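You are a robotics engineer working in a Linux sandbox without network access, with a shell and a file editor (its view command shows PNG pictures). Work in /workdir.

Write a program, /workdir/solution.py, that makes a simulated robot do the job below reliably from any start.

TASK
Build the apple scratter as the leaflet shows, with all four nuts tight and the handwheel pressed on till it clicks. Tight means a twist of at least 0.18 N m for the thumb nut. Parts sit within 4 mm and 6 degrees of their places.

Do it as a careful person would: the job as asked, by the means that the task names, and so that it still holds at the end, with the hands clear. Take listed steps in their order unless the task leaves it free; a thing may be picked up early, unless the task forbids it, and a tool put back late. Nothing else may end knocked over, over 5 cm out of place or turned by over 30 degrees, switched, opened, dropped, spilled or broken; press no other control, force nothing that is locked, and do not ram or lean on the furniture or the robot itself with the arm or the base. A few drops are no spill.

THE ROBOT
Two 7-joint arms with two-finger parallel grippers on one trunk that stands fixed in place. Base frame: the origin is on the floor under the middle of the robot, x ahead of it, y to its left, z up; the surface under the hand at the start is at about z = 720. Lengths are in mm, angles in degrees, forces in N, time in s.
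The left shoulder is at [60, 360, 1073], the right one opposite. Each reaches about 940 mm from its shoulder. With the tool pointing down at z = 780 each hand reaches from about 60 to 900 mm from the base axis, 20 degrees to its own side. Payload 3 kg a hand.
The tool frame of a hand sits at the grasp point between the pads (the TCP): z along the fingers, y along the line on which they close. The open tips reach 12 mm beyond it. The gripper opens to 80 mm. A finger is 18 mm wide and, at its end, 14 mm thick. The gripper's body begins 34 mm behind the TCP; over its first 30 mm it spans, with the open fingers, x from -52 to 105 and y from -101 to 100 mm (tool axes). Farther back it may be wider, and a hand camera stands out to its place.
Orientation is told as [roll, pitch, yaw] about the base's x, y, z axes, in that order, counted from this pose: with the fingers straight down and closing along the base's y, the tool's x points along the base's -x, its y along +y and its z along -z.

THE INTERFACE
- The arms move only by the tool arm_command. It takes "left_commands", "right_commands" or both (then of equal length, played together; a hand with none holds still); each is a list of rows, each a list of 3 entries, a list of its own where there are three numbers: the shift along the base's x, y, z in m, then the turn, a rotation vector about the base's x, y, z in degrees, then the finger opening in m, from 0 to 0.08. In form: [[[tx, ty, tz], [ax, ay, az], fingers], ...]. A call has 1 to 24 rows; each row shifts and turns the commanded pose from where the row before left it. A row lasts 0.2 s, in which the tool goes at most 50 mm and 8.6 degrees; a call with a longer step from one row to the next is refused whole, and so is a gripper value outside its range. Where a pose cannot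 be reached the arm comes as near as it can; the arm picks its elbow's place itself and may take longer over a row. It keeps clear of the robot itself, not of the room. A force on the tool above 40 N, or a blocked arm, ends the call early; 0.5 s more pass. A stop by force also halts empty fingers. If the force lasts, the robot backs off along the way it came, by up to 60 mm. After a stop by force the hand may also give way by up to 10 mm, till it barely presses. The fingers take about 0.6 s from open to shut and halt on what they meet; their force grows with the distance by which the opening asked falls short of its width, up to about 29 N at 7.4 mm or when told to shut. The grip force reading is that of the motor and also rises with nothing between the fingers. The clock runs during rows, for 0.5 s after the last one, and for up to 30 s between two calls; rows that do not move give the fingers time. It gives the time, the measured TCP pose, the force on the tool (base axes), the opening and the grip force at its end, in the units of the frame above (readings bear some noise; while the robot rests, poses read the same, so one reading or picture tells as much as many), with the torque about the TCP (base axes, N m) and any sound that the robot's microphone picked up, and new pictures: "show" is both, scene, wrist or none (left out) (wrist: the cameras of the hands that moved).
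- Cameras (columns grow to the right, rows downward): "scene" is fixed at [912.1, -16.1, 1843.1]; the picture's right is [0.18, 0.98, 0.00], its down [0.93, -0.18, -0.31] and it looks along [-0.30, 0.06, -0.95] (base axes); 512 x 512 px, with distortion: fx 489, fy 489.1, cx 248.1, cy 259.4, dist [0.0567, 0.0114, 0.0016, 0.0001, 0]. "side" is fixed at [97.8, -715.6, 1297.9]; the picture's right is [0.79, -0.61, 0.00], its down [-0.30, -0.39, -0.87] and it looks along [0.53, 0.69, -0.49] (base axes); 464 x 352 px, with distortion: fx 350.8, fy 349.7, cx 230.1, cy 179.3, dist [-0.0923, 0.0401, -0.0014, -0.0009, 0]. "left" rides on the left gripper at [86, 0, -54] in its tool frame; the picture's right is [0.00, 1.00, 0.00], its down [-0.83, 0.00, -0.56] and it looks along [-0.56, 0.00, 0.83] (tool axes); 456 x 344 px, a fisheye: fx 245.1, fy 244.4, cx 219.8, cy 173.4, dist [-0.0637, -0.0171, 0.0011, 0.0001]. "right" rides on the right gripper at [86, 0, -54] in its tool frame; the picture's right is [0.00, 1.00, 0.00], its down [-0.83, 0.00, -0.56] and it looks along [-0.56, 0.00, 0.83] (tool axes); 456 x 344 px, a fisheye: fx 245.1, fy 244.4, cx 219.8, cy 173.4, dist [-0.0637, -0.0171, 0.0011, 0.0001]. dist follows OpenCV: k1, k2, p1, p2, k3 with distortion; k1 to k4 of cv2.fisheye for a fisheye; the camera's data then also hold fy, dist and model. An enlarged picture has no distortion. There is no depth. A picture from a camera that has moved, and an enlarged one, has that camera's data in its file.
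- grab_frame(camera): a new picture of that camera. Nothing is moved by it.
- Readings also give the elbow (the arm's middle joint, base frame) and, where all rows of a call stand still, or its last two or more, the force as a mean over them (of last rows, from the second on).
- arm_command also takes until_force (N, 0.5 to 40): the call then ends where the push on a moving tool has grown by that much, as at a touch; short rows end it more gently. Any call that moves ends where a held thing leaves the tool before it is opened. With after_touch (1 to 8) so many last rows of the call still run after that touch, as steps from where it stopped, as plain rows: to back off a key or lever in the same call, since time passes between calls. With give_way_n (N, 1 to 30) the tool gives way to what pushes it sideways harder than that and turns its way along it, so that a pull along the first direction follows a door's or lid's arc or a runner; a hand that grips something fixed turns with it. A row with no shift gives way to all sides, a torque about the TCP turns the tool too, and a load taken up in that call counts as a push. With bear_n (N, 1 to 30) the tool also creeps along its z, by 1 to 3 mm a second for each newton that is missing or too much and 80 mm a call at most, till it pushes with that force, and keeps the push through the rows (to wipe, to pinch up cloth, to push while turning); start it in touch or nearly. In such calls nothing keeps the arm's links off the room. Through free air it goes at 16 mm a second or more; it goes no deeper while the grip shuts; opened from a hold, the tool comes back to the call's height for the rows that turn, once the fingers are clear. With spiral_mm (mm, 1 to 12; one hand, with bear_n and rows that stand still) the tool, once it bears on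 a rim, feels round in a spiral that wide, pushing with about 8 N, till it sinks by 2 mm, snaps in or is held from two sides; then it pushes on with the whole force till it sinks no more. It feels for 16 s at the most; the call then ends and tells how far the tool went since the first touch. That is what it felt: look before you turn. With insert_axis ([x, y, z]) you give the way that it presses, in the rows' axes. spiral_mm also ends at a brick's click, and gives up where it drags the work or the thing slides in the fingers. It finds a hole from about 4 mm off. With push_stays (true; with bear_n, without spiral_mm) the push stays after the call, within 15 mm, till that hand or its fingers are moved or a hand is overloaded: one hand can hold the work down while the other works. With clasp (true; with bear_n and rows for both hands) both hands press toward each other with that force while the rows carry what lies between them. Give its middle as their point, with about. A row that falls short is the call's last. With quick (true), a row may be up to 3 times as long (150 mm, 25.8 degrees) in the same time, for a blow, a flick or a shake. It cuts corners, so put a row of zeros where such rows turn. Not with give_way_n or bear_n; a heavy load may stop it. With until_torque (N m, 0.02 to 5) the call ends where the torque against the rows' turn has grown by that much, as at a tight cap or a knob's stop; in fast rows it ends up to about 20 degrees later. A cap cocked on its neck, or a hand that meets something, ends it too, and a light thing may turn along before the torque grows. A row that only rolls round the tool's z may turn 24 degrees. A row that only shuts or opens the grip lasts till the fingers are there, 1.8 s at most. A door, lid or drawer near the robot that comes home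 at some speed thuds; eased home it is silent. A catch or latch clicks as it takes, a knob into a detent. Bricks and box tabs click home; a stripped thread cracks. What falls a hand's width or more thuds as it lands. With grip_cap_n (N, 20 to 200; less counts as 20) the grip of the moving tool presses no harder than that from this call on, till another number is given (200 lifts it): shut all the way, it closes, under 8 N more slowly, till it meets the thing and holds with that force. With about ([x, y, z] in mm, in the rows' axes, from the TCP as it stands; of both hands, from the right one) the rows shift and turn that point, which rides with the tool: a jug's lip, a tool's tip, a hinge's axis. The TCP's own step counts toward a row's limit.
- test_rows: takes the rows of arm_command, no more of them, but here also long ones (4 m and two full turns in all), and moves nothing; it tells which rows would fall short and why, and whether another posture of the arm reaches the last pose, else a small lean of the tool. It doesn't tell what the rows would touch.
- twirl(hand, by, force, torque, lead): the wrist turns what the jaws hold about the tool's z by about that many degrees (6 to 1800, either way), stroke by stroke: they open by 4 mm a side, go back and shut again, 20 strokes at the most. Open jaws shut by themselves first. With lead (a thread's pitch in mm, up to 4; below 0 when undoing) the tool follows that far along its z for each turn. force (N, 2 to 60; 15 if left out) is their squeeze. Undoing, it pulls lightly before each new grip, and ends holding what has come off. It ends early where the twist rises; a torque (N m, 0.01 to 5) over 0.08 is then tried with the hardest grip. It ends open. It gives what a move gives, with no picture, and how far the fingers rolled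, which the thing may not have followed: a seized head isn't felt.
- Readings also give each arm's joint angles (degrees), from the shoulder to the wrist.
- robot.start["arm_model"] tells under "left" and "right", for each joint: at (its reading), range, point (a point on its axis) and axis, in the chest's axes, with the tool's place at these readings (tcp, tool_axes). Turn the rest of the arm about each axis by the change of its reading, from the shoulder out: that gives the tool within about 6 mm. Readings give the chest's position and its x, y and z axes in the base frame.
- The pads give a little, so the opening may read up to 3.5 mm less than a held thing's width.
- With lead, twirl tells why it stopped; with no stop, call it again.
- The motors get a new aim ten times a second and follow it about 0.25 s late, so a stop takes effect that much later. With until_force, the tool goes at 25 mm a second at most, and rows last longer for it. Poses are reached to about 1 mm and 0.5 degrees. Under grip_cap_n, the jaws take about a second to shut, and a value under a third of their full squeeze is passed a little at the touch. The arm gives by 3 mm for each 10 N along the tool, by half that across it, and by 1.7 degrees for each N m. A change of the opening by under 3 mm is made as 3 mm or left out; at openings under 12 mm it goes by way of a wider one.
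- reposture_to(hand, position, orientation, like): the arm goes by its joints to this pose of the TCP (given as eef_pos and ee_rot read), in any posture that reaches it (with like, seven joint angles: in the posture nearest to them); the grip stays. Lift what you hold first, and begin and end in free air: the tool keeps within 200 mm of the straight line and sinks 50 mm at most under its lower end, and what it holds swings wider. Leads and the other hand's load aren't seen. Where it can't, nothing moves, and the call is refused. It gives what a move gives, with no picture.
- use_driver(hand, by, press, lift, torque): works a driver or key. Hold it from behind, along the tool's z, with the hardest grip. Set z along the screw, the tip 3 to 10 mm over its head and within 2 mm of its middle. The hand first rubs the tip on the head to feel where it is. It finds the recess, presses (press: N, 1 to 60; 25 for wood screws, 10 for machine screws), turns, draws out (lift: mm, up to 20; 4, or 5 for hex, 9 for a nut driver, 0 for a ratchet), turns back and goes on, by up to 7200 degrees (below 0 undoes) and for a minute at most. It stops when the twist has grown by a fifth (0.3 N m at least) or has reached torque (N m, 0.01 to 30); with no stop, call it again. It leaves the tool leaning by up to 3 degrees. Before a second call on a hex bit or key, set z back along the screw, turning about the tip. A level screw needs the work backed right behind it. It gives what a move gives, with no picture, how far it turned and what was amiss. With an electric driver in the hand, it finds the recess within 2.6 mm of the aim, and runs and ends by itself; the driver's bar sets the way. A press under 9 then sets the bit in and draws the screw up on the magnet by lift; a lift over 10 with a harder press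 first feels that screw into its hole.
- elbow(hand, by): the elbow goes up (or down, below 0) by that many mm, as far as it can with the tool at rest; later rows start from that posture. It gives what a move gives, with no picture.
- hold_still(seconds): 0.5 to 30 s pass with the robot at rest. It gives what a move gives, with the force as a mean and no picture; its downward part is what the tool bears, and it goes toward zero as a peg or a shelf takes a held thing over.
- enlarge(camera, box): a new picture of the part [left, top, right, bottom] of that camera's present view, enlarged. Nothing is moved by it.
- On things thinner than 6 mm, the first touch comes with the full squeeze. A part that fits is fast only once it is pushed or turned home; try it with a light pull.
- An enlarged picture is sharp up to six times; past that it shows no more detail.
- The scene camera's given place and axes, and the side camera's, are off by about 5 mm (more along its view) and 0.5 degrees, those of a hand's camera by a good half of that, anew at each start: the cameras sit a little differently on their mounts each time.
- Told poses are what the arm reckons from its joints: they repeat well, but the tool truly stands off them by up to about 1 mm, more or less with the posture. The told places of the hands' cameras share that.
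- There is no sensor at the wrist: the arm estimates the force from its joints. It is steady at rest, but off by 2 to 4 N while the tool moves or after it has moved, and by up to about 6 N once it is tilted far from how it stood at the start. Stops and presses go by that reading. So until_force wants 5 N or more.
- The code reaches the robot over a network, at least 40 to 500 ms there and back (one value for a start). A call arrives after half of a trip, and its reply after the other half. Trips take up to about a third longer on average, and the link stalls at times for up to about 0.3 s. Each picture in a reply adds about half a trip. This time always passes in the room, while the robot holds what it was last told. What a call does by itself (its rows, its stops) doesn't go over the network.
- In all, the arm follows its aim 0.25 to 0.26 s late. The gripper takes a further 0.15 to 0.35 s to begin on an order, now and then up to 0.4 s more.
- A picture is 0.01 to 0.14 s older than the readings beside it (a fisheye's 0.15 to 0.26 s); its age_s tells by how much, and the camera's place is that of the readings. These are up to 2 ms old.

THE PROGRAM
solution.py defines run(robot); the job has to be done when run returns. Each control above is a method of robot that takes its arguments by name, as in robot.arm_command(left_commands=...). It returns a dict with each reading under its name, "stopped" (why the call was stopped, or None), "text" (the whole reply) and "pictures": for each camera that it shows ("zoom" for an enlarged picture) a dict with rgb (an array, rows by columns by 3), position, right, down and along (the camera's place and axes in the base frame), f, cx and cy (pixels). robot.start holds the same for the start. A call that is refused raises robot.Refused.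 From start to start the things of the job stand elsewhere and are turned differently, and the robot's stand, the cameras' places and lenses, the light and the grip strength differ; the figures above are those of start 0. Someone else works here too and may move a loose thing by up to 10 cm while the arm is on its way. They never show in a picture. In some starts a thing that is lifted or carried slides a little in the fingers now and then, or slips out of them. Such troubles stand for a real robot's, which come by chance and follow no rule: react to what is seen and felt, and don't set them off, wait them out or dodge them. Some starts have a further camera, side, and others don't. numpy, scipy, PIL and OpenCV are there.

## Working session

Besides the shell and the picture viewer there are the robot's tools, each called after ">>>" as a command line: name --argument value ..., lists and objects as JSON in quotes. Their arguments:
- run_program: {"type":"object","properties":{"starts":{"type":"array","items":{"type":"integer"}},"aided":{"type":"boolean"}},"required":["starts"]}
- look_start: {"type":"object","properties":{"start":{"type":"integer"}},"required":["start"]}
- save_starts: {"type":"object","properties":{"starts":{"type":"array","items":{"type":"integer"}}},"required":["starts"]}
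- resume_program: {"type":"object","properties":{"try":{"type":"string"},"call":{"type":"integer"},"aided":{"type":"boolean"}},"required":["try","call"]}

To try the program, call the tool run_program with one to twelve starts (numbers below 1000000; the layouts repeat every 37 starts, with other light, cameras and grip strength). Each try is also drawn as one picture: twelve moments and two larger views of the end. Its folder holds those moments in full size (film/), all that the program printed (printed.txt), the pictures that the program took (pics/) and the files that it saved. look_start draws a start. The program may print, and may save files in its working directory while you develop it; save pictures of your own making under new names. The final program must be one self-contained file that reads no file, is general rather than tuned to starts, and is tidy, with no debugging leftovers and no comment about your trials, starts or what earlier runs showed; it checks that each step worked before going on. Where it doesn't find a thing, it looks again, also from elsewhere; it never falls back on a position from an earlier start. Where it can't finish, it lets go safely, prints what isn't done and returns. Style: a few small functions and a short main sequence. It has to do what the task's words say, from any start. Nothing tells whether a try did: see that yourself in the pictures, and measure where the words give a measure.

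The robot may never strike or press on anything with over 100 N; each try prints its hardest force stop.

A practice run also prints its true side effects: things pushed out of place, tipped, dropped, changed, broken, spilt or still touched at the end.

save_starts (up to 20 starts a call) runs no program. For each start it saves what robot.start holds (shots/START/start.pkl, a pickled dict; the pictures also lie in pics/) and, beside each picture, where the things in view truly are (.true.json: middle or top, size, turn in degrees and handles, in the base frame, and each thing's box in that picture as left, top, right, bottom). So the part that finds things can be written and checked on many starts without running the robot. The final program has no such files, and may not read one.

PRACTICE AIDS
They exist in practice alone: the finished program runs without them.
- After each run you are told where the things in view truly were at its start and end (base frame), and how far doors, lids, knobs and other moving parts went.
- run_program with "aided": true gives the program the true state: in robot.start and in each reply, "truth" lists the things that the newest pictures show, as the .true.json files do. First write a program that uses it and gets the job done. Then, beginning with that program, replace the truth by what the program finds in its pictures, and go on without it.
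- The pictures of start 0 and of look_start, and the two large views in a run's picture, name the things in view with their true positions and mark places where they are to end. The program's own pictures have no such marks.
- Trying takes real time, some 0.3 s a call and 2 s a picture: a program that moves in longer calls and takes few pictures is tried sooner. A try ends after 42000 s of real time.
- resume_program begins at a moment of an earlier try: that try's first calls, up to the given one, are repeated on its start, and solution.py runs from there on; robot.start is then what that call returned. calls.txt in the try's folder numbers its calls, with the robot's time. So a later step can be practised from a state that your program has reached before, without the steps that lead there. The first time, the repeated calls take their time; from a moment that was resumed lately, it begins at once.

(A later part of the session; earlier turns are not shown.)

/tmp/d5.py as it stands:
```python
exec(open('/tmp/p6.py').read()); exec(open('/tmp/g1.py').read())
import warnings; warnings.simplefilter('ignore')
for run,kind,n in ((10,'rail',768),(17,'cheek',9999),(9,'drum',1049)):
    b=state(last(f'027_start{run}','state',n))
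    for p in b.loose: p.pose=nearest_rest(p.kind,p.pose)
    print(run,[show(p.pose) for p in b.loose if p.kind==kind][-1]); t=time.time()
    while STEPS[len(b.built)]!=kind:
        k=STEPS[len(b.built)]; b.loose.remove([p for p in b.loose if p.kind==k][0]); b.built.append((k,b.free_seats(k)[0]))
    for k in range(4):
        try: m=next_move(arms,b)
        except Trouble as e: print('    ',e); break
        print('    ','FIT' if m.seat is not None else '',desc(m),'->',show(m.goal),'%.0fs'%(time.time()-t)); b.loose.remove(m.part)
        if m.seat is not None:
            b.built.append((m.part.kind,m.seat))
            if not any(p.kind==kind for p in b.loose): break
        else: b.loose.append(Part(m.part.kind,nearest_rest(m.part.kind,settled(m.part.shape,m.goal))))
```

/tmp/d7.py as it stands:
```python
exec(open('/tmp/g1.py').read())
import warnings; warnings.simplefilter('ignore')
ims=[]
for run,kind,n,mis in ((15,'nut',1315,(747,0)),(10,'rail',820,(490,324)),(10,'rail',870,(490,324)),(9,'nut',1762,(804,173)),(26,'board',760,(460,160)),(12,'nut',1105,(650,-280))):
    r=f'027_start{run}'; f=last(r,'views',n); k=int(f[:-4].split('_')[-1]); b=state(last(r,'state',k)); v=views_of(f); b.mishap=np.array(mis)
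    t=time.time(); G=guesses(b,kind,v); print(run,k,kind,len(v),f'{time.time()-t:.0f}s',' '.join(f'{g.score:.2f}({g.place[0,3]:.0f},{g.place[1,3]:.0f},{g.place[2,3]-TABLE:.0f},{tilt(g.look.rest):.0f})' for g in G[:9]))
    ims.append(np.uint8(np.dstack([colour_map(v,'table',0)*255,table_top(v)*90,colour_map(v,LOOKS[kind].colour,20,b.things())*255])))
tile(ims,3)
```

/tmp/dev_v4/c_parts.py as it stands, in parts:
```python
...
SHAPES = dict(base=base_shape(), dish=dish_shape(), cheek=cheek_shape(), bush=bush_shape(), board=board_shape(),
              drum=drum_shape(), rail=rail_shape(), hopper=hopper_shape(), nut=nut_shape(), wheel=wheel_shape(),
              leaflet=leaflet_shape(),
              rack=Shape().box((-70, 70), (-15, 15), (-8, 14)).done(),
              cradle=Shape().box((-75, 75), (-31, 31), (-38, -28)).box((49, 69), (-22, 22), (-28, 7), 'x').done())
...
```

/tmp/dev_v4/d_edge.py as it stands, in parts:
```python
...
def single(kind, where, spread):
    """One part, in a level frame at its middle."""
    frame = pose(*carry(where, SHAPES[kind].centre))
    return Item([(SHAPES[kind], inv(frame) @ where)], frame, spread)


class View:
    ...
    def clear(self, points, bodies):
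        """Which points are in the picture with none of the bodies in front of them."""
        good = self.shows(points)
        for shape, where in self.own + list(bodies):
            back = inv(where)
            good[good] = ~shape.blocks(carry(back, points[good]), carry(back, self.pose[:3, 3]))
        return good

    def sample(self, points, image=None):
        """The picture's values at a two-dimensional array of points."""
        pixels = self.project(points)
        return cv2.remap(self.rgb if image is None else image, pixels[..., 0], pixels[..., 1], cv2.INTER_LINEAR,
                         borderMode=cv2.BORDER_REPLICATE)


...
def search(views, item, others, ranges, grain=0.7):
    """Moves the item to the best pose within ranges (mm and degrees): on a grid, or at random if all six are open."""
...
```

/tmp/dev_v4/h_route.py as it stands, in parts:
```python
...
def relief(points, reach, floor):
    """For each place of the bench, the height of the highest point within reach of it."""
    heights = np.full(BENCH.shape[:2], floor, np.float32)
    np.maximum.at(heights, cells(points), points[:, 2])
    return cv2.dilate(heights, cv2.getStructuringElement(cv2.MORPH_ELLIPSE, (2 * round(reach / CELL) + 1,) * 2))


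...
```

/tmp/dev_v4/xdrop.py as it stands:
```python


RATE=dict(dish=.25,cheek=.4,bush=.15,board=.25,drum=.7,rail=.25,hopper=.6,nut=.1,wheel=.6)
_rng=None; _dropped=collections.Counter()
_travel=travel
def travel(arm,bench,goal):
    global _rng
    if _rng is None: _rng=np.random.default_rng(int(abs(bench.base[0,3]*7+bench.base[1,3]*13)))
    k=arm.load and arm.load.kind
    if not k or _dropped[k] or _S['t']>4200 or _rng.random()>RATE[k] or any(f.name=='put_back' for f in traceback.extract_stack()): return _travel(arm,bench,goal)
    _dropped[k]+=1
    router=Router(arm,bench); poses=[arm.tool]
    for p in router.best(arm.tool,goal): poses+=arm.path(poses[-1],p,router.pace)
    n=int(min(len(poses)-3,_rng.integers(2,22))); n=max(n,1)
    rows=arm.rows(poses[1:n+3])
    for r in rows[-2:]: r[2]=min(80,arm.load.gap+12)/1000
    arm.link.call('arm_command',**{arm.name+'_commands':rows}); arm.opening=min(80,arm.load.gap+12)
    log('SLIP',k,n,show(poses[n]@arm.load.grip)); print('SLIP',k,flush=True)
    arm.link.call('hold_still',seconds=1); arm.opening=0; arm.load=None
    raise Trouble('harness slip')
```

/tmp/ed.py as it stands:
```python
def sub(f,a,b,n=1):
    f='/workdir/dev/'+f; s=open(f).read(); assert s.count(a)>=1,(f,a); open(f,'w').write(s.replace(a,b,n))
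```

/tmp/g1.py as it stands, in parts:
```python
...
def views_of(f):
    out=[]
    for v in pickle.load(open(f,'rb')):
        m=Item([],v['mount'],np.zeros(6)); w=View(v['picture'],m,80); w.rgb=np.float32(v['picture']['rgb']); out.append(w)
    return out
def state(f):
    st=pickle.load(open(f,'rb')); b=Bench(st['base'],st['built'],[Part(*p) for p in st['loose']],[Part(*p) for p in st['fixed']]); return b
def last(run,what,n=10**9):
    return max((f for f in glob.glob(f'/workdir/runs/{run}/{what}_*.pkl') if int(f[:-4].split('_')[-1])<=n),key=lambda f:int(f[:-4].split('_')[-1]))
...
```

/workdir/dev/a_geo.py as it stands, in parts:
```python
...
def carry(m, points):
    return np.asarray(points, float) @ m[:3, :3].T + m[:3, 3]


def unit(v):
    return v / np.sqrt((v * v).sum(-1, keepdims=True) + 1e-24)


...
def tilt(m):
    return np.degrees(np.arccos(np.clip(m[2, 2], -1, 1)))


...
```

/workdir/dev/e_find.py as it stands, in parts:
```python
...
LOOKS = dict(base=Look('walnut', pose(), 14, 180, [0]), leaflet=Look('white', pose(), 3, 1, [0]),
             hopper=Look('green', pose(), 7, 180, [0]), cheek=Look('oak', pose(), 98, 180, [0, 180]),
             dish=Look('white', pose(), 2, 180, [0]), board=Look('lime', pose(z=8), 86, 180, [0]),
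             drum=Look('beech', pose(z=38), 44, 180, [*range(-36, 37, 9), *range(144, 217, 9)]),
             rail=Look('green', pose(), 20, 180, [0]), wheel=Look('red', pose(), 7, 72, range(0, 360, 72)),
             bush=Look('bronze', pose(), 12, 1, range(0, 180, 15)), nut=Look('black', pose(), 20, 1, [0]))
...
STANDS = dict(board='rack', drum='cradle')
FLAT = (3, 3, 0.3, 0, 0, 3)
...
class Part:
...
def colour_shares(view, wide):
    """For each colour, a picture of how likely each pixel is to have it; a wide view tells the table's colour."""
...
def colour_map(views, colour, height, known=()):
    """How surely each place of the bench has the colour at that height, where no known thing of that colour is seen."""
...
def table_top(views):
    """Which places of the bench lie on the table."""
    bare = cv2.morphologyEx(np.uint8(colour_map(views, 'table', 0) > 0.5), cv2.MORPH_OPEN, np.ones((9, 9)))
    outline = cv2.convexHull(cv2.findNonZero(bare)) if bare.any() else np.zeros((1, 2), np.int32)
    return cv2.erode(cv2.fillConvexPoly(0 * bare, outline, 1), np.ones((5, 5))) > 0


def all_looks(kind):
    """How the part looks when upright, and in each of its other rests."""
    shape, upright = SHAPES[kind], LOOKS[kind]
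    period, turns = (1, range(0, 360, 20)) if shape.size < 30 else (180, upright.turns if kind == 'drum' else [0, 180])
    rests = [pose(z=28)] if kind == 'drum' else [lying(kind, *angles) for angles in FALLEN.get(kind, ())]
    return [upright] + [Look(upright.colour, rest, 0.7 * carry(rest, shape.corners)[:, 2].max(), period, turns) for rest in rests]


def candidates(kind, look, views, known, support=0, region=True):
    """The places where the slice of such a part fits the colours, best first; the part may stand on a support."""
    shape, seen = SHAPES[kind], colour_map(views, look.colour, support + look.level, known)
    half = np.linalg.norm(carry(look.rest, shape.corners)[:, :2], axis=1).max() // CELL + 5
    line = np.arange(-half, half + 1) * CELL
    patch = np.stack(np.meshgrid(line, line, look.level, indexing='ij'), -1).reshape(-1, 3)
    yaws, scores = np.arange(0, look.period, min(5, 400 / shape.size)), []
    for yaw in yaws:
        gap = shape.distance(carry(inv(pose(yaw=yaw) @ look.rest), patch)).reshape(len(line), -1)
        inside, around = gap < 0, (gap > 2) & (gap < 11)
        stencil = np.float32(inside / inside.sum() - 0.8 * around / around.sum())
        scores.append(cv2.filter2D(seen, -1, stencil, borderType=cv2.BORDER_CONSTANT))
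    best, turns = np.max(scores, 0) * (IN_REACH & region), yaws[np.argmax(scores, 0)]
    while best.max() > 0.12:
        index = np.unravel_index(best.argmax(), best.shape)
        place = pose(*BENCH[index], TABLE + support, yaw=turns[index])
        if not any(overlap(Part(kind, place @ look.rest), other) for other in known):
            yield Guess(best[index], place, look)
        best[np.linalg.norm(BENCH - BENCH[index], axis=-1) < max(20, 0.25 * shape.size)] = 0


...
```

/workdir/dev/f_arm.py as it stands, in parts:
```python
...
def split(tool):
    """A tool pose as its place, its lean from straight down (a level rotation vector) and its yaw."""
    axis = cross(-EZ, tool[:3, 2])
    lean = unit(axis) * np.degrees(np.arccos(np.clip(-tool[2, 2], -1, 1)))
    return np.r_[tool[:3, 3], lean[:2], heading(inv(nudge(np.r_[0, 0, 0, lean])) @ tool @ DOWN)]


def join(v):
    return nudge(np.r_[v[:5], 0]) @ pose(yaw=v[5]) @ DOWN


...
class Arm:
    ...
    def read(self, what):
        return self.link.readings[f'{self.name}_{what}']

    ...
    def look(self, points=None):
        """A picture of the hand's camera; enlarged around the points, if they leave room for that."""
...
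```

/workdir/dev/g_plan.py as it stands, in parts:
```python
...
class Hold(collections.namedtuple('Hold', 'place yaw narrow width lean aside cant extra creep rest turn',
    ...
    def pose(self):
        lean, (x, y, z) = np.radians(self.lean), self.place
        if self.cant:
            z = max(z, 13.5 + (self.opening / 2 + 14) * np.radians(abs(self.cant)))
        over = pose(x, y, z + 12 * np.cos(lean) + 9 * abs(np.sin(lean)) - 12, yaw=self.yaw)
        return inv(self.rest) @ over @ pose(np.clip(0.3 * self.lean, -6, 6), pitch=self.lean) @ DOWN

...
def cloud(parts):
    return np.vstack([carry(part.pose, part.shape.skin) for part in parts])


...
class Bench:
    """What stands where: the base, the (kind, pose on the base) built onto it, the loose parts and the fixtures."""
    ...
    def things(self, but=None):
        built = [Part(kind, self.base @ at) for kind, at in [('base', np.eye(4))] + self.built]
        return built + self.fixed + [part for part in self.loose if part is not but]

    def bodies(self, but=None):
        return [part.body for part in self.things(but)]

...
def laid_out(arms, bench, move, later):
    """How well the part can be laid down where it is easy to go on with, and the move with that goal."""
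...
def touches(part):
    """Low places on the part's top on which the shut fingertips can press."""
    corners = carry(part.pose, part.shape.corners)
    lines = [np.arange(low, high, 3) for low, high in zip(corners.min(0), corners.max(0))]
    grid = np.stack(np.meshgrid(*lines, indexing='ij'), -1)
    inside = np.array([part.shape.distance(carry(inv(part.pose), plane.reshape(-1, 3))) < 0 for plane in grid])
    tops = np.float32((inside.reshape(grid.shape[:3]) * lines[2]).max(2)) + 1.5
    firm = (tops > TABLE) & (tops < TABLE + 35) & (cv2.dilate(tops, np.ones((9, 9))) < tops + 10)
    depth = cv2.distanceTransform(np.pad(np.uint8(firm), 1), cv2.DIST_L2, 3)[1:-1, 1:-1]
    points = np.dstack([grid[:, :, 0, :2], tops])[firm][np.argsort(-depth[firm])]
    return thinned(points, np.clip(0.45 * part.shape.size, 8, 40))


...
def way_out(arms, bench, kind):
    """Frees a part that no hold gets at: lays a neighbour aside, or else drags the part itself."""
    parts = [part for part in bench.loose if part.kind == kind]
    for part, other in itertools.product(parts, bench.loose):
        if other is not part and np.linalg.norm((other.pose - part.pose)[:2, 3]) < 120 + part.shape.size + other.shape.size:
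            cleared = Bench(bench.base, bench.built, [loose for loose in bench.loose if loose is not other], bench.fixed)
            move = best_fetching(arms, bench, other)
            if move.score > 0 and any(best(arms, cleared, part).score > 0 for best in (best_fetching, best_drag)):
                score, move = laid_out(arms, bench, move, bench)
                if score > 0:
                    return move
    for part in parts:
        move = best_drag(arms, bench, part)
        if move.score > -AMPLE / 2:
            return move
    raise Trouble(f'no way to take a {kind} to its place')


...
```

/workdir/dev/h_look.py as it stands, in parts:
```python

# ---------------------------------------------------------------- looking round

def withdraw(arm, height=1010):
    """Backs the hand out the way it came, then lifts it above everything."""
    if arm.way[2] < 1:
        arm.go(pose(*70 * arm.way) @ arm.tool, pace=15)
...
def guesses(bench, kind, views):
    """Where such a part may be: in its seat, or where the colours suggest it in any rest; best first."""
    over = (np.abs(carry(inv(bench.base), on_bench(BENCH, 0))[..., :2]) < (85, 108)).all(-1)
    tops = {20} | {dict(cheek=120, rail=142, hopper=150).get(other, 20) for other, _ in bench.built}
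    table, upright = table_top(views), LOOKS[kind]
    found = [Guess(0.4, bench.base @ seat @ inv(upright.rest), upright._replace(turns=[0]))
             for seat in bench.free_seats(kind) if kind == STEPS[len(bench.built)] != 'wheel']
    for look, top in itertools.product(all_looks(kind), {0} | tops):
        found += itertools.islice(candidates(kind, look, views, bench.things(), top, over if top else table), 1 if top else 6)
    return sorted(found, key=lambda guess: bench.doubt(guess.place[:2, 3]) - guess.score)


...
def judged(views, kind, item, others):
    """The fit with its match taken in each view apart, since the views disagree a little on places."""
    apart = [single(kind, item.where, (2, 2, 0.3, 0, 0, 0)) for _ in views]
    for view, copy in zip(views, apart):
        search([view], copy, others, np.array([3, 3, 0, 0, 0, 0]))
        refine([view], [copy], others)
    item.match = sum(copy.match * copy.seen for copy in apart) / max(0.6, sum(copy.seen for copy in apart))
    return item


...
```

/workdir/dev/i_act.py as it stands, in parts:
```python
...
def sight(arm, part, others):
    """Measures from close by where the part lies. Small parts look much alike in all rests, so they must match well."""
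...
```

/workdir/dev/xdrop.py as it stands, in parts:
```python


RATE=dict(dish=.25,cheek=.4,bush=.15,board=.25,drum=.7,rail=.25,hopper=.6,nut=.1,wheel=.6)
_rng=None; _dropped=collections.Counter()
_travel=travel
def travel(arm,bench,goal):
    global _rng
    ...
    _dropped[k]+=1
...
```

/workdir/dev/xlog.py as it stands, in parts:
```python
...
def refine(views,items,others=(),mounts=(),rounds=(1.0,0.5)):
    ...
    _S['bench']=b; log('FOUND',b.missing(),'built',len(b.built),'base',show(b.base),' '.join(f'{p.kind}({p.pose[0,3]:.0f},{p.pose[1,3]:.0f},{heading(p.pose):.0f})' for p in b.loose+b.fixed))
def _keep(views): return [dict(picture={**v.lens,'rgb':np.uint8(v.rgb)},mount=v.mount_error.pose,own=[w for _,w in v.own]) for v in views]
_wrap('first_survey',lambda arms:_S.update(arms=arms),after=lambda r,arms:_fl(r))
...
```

View /tmp/a.png

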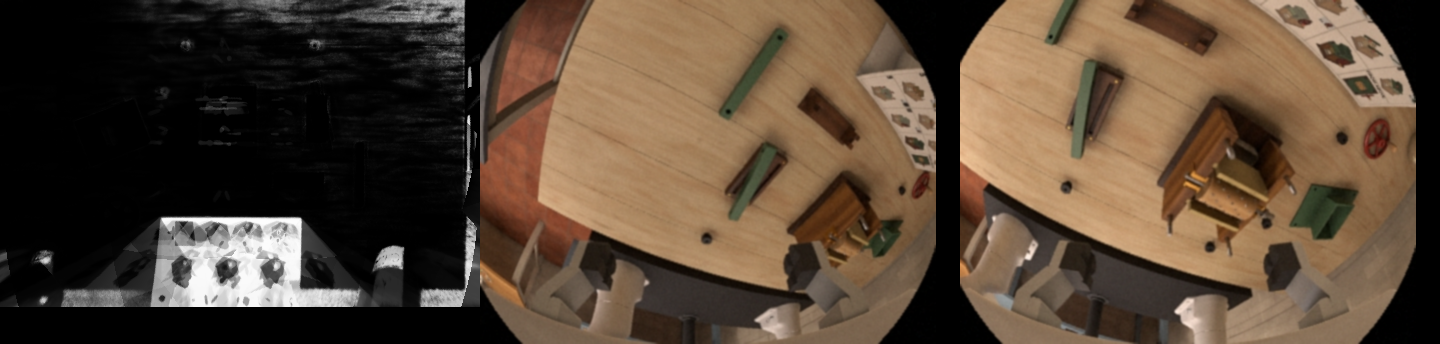

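```bash
cd /workdir && python3 - <<'E'
exec(open('/tmp/ed.py').read())
sub('e_find.py','''    shape, seen = SHAPES[kind], colour_map(views, look.colour, support + look.level, known)
''','''    shape, on_end = SHAPES[kind], look.level > 50 and tilt(look.rest) > 45
    seen = np.min([colour_map(views, look.colour, support + k * look.level, known) for k in (1, 0.3)[:1 + on_end]], axis=0)
''')
sub('e_find.py','''    """Which places of the bench lie on the table."""''','''    """Which places of the bench lie on the table, whose far end may be out of sight."""''')
sub('e_find.py',"    return cv2.erode(cv2.fillConvexPoly(0 * bare, outline, 1), np.ones((5, 5))) > 0","    return np.maximum.accumulate(cv2.erode(cv2.fillConvexPoly(0 * bare, outline, 1), np.ones((5, 5)))) > 0")
sub('h_look.py','''    tops = {20} | {dict(cheek=120, rail=142, hopper=150).get(other, 20) for other, _ in bench.built}
    table, upright = table_top(views), LOOKS[kind]
''','''    stands = relief(cloud([part for part in bench.things() if part.kind in ('base', *STANDS.values())]), 24, 0) > 0
    supports = {0: table_top(views), 20: stands}
    supports.update({TOPS[other]: over for other, _ in bench.built if other in TOPS})
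    upright = LOOKS[kind]
''')
sub('h_look.py','''    for look, top in itertools.product(all_looks(kind), {0} | tops):
        found += itertools.islice(candidates(kind, look, views, bench.things(), top, over if top else table), 1 if top else 6)
''','''    for look, (top, region) in itertools.product(all_looks(kind), supports.items()):
        found += itertools.islice(candidates(kind, look, views, bench.things(), top, region), 1 if top else 6)
''')
sub('h_look.py','''# ---------------------------------------------------------------- looking round
''','''# ---------------------------------------------------------------- looking round

TOPS = dict(cheek=120, rail=142, hopper=150)

''')
sub('g_plan.py','''                score, move = laid_out(arms, bench, move, bench)
''','''                barred = Bench(bench.base, bench.built, bench.loose, bench.fixed + [Part(other.kind, other.pose)])
                score, move = laid_out(arms, barred, move, bench)
''')
E
./build.sh; sed -i "s/for run,kind,n in ((10.*/for run,kind,n in ((17,'cheek',9999),):/" /tmp/d5.py; python3 /tmp/d5.py;  python3 /tmp/d7.py
```

```text
17 (601.6 208.9 729.6 | 94.22 -90.00 0.00)
      wheel(378,181)r 10.0 l20 -> (478.8 -501.2 720.0 | 0.00 0.00 45.00) 14s
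      DRAG cheek(602,209)l 5.8 by [-200.    0.] tool (555.0 158.0 753.0 | 0.00 15.00 -60.00) -> (401.6 208.9 729.6 | 94.22 -90.00 0.00) 30s
      cheek(402,209)r 7.1 t90 -> (395.4 -275.4 815.0 | 90.00 -0.00 -135.00) 31s
     FIT cheek(395,-275)r 8.1 -> (608.3 -68.0 738.7 | 0.00 0.00 -83.02) 33s
15 1315 nut 8 4s 0.40(747,-0,151,0) 0.40(757,119,151,0) 0.40(588,13,151,0) 0.40(597,132,151,0) 0.25(767,12,120,180) 0.25(776,15,120,90) 0.24(776,15,120,67) 0.24(776,18,120,0) 0.20(767,6,150,180)
10 803 rail 8 5s 0.74(539,237,20,90) 0.61(539,237,20,0) 0.28(440,219,0,0) 0.40(562,-93,119,0) 0.40(561,27,119,0) 0.17(518,258,0,0) 0.20(419,207,0,0) 0.32(857,-156,0,90) 0.13(494,252,0,0)
10 869 rail 16 8s 0.77(536,237,20,90) 0.65(539,237,20,0) 0.33(476,222,0,90) 0.32(476,222,20,90) 0.28(506,228,0,90) 0.40(562,-94,119,0) 0.40(562,26,119,0) 0.24(452,216,0,90) 0.22(533,234,0,90)
9 1762 nut 8 4s 0.77(548,-90,0,180) 0.72(548,-90,0,90) 0.68(548,-90,0,67) 0.58(545,-90,0,0) 0.40(500,179,150,0) 0.38(818,-630,0,90) 0.35(821,-630,0,180) 0.32(818,-630,0,0) 0.32(827,-630,0,67)
26 756 board 8 6s 0.63(455,123,0,90) 0.49(467,126,0,0) 0.44(455,144,0,90) 0.43(446,129,0,0) 0.44(455,102,0,90) 0.41(440,114,0,0) 0.38(458,126,0,0) 0.37(440,135,0,0) 0.38(464,105,0,0)
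12 1103 nut 8 4s 0.76(653,-279,0,90) 0.75(653,-279,0,180) 0.73(653,-279,0,67) 0.61(653,-279,0,0) 0.46(854,-333,0,180) 0.45(857,-336,0,90) 0.40(854,-336,0,67) 0.37(854,-336,0,0) 0.36(722,-33,0,67)
```

```bash
cd /workdir && cat > /tmp/d9.py <<'E'
exec(open('/tmp/g1.py').read())
import warnings,re; warnings.simplefilter('ignore')
def hue(views,kind,item,others):
    points=carry(item.where,SHAPES[kind].skin)
    shares=[v.sample(points[None],v.shares[LOOKS[kind].colour])[0][v.clear(points+unit(v.pose[:3,3]-points),others+item.bodies)] for v in views]
    return np.concatenate(shares+[[0]]).mean()
res=collections.defaultdict(list)
for f in sorted(glob.glob('/workdir/runs/02[67]_start*/log.txt')):
    run=f.split('/')[-2]; nb=0
    for l in open(f):
        m=re.match(r'\[(\d+) \d+s\] BEST (\w+) \((.*)\) m=([\d.]+)',l)
        if not m: continue
        n,kind,p,mt=int(m[1]),m[2],pose(*map(float,m[3].replace('|','').split())),float(m[4])
        if mt<0.45:
            nb+=1
            if nb>3: continue
        c=views_of(f'/workdir/runs/{run}/close_{n}.pkl'); v=views_of(last(run,'views',n)); b=state(last(run,'state',n-1))
        wide=min(v,key=lambda w:np.abs(w.mount_error.pose-c[0].mount_error.pose).sum()+np.linalg.norm(w.pose[:2,3]-p[:2,3])/1e4)
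        for w in c: w.shares=colour_shares(w,wide)
        res[kind].append('%.2f:%.2f'%(mt,hue(c,kind,single(kind,p,FLAT),b.bodies())))
for k,v in res.items(): print(k,' '.join(sorted(v)))
E
python3 /tmp/d9.py
```

```text
board 0.17:0.16 0.27:0.00 0.27:0.53 0.32:0.02 0.42:0.70 0.44:0.79 0.45:0.78 0.53:0.20 0.56:0.06 0.66:0.64 0.73:0.80 0.74:0.82 0.74:0.85 0.75:0.85 0.78:0.75 0.78:0.90 0.79:0.79 0.80:0.88 0.81:0.83 0.81:0.85 0.84:0.85 0.84:0.89 0.85:0.75
bush 0.71:0.51 0.74:0.59 0.75:0.49 0.75:0.55 0.75:0.57 0.77:0.55 0.78:0.64 0.79:0.68 0.80:0.55 0.80:0.65 0.81:0.45
rail 0.12:0.11 0.18:0.27 0.22:0.26 0.58:0.30 0.69:0.69 0.77:0.59 0.78:0.56 0.80:0.70 0.82:0.69 0.82:0.75 0.83:0.64 0.88:0.84 0.89:0.65 0.91:0.63 0.93:0.68
nut 0.12:0.01 0.16:0.08 0.16:0.31 0.17:0.04 0.17:0.15 0.21:0.23 0.23:0.09 0.23:0.45 0.61:0.76 0.66:0.51 0.66:0.59 0.69:0.56 0.75:0.47 0.75:0.75 0.76:0.53 0.76:0.53 0.77:0.67 0.77:0.67 0.78:0.59 0.78:0.61 0.78:0.62 0.79:0.47 0.79:0.62 0.80:0.56 0.82:0.42 0.85:0.52 0.85:0.52
wheel 0.67:0.75 0.69:0.80 0.69:0.80 0.70:0.69 0.71:0.73 0.71:0.77 0.72:0.75 0.73:0.72 0.73:0.74 0.73:0.78
dish 0.71:0.75 0.73:0.74 0.78:0.66 0.78:0.82
cheek 0.29:0.06 0.50:0.55 0.82:0.50 0.84:0.68 0.85:0.69 0.87:0.69 0.89:0.68
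drum 0.62:0.48 0.64:0.45 0.64:0.51 0.64:0.52 0.73:0.52 0.74:0.41 0.74:0.46 0.74:0.52 0.75:0.55 0.76:0.61 0.76:0.62 0.77:0.48 0.77:0.51 0.78:0.52 0.79:0.58
hopper 0.74:0.67 0.75:0.67 0.75:0.72 0.76:0.67 0.76:0.73 0.78:0.74 0.78:0.77
```

```bash
cd /workdir && python3 - <<'E'
exec(open('/tmp/ed.py').read())
sub('h_look.py','''    """The fit with its match taken in each view apart, since the views disagree a little on places."""
    apart = [single(kind, item.where, (2, 2, 0.3, 0, 0, 0)) for _ in views]
    for view, copy in zip(views, apart):
        search([view], copy, others, np.array([3, 3, 0, 0, 0, 0]))
        refine([view], [copy], others)
    item.match = sum(copy.match * copy.seen for copy in apart) / max(0.6, sum(copy.seen for copy in apart))
''','''    """The fit with its match taken in each view apart, as the views disagree a little, and cut where the colour is wrong."""
    apart, shares = [single(kind, item.where, (2, 2, 0.3, 0, 0, 0)) for _ in views], [[0]]
    for view, copy in zip(views, apart):
        search([view], copy, others, np.array([3, 3, 0, 0, 0, 0]))
        refine([view], [copy], others)
        skin = carry(copy.where, SHAPES[kind].skin)
        seen = view.clear(skin + unit(view.pose[:3, 3] - skin), others + copy.bodies)
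        shares.append(view.sample(skin[None], view.shares[LOOKS[kind].colour])[0][seen])
    item.match = sum(copy.match * copy.seen for copy in apart) / max(0.6, sum(copy.seen for copy in apart))
    item.match *= min(1, np.concatenate(shares).mean() / 0.4)
''')
E
sed -i 's/^RATE=.*/RATE=dict(dish=.2,cheek=.35,bush=.25,board=.25,drum=.6,rail=.25,hopper=.3,nut=.2,wheel=.3)/; s/if not k or _dropped\[k\] or _S\[.t.\]>4200/if not k or _dropped[k] or _S["t"]>3300/' dev/xdrop.py
python3 - <<'E'
exec(open('/tmp/ed.py').read())
sub('xlog.py',"own=[w for _,w in v.own])","own=[w for _,w in v.own],shares=v.shares and len(views)<4 and {k:np.uint8(255*s) for k,s in v.shares.items()})")
E
sed -i "s/w.rgb=np.float32(v\['picture'\]\['rgb'\]);/w.rgb=np.float32(v['picture']['rgb']); w.shares={k:np.float32(s)\/255 for k,s in v['shares'].items()} if v.get('shares') else None;/" /tmp/g1.py
./build.sh dev/xlog.py dev/xdrop.py; (python3 /tmp/p6.py 0 3 4 5 6 7 8 11 13 14 15 16 18 20 23 25 26 29 33 > /tmp/plans_a.txt &  python3 /tmp/p6.py 1 2 9 10 12 17 19 21 22 24 27 28 30 31 32 34 35 36 > /tmp/plans_b.txt; wait); cut -c1-260 /tmp/plans_a.txt; cut -c1-120 /tmp/plans_b.txt
```

```text
Still running in the background as job /tmp/bash_jobs.1000/10468f3d66c6 (pid 8424).
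```

```bash
cat /tmp/bash_jobs.1000/10468f3d66c6/stdout /tmp/bash_jobs.1000/10468f3d66c6/stderr
```

```text
0  c n r n n 32s/3
3  n w n @0[nut(829,31)l 3.1 l37 c6] 39s/6
4  b n n @0[nut(826,-9)r 3.4 l20 o24 c4] 28s/3
5  b w b n n 39s/3
6  n r c n b @0[rail(791,-59)r 4.9 l-20 o24 c4] 89s/20
7  n @0[nut(796,40)l 4.1 l-10 c-8] @0[bush(819,-34)l 0.3 l-20 c2] 32s/5
8  n n w b n b 38s/4
11  n c w 24s/3
13  n n @0[DRAG wheel(896,-132)r 5.4 by [ -78. -134.] tool (864.6 -166.1 744.4 | 0.00 15.00 -165.00)] 42s/10
14  n n b @0[nut(812,18)r 3.2 l40] @0[DRAG wheel(942,-252)r 3.3 by [-100. -173.] tool (904.1 -289.0 745.4 | 0.00 42.00 -135.00)] 37s/7
15  r @0[wheel(932,-237)r 1.7 l40] @0[nut(874,43)l -1.0 l31 o21 c-4] 26s/5
16  17s/1
18  n n n n w @0[bush(787,10)l 2.3 l-10 c8] 39s/4
20  c b r n n 40s/5
23  n n w n @0[nut(817,-13)r 4.0 l16 c-0] 46s/7
25  n n r n @0[nut(881,222)l 3.5 l20 c-8] 35s/4
26  r n @0[nut(914,249)l 4.4 l-26 o24 c3] @0[nut(834,-25)r 1.3 l-15 c8] @0[DRAG wheel(941,-370)r 1.0 by [-72.  19.] tool (939.9 -370.7 760.4 | 0.00 42.00 180.00)] w 54s/8
29  n n r @0[rail(619,-144)l 4.3 l40 c8] 36s/7
33  w n @0[nut(867,-84)r 3.6 l22 o24 c4] @0[nut(838,-15)r -0.8 l-17 c9] n 44s/6
1  n r n n 33s/4
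2  b b 25s/2
9  n w 24s/3
10  n n b r n 36s/3
12  n n @0[DRAG wheel(923,-351)r 3.6 by [-53. -53.] tool (882.4 -329.1 744.4 | 0.00 15.00 165.00)] w 33s/9
17  n r n @0[wheel(911,-300)r 2.7 l-20] 27s/2
19  r n n b 28s/3
21  n n r b n 40s/5
22  n n n 25s/4
24  n n r 24s/2
27  r n b b n 26s/3
28  n n n w @0[nut(806,42)l 2.5 o24 c4] 37s/6
30  r n b w n n 44s/4
31  n n n b 26s/3
32  b r @2[nut(644,42)l 4.1 l-20 c-8] 102s/20
34  n n r @0[nut(806,-40)r 4.6 o-24 c-4] 35s/4
35  n n w r 38s/5
36  n n 25s/3
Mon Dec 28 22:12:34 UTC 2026
```

```bash
cd /workdir && sed -i 's/np.clip(0.45 \* part.shape.size, 8, 40)/np.clip(0.35 * part.shape.size, 8, 40)/' dev/g_plan.py && python3 /tmp/p6.py 26 | cut -c1-260; ./build.sh dev/xlog.py dev/xdrop.py; cp -r dev /tmp/dev_v5
```

```text
26  r n @0[nut(914,249)l 4.4 l-26 o24 c3] @0[nut(834,-25)r 1.3 l-15 c8] @11[DRAG wheel(941,-370)r 3.9 by [-110.    0.] tool (895.3 -395.6 745.4 | 0.00 42.00 -135.00)] 134s/9
```

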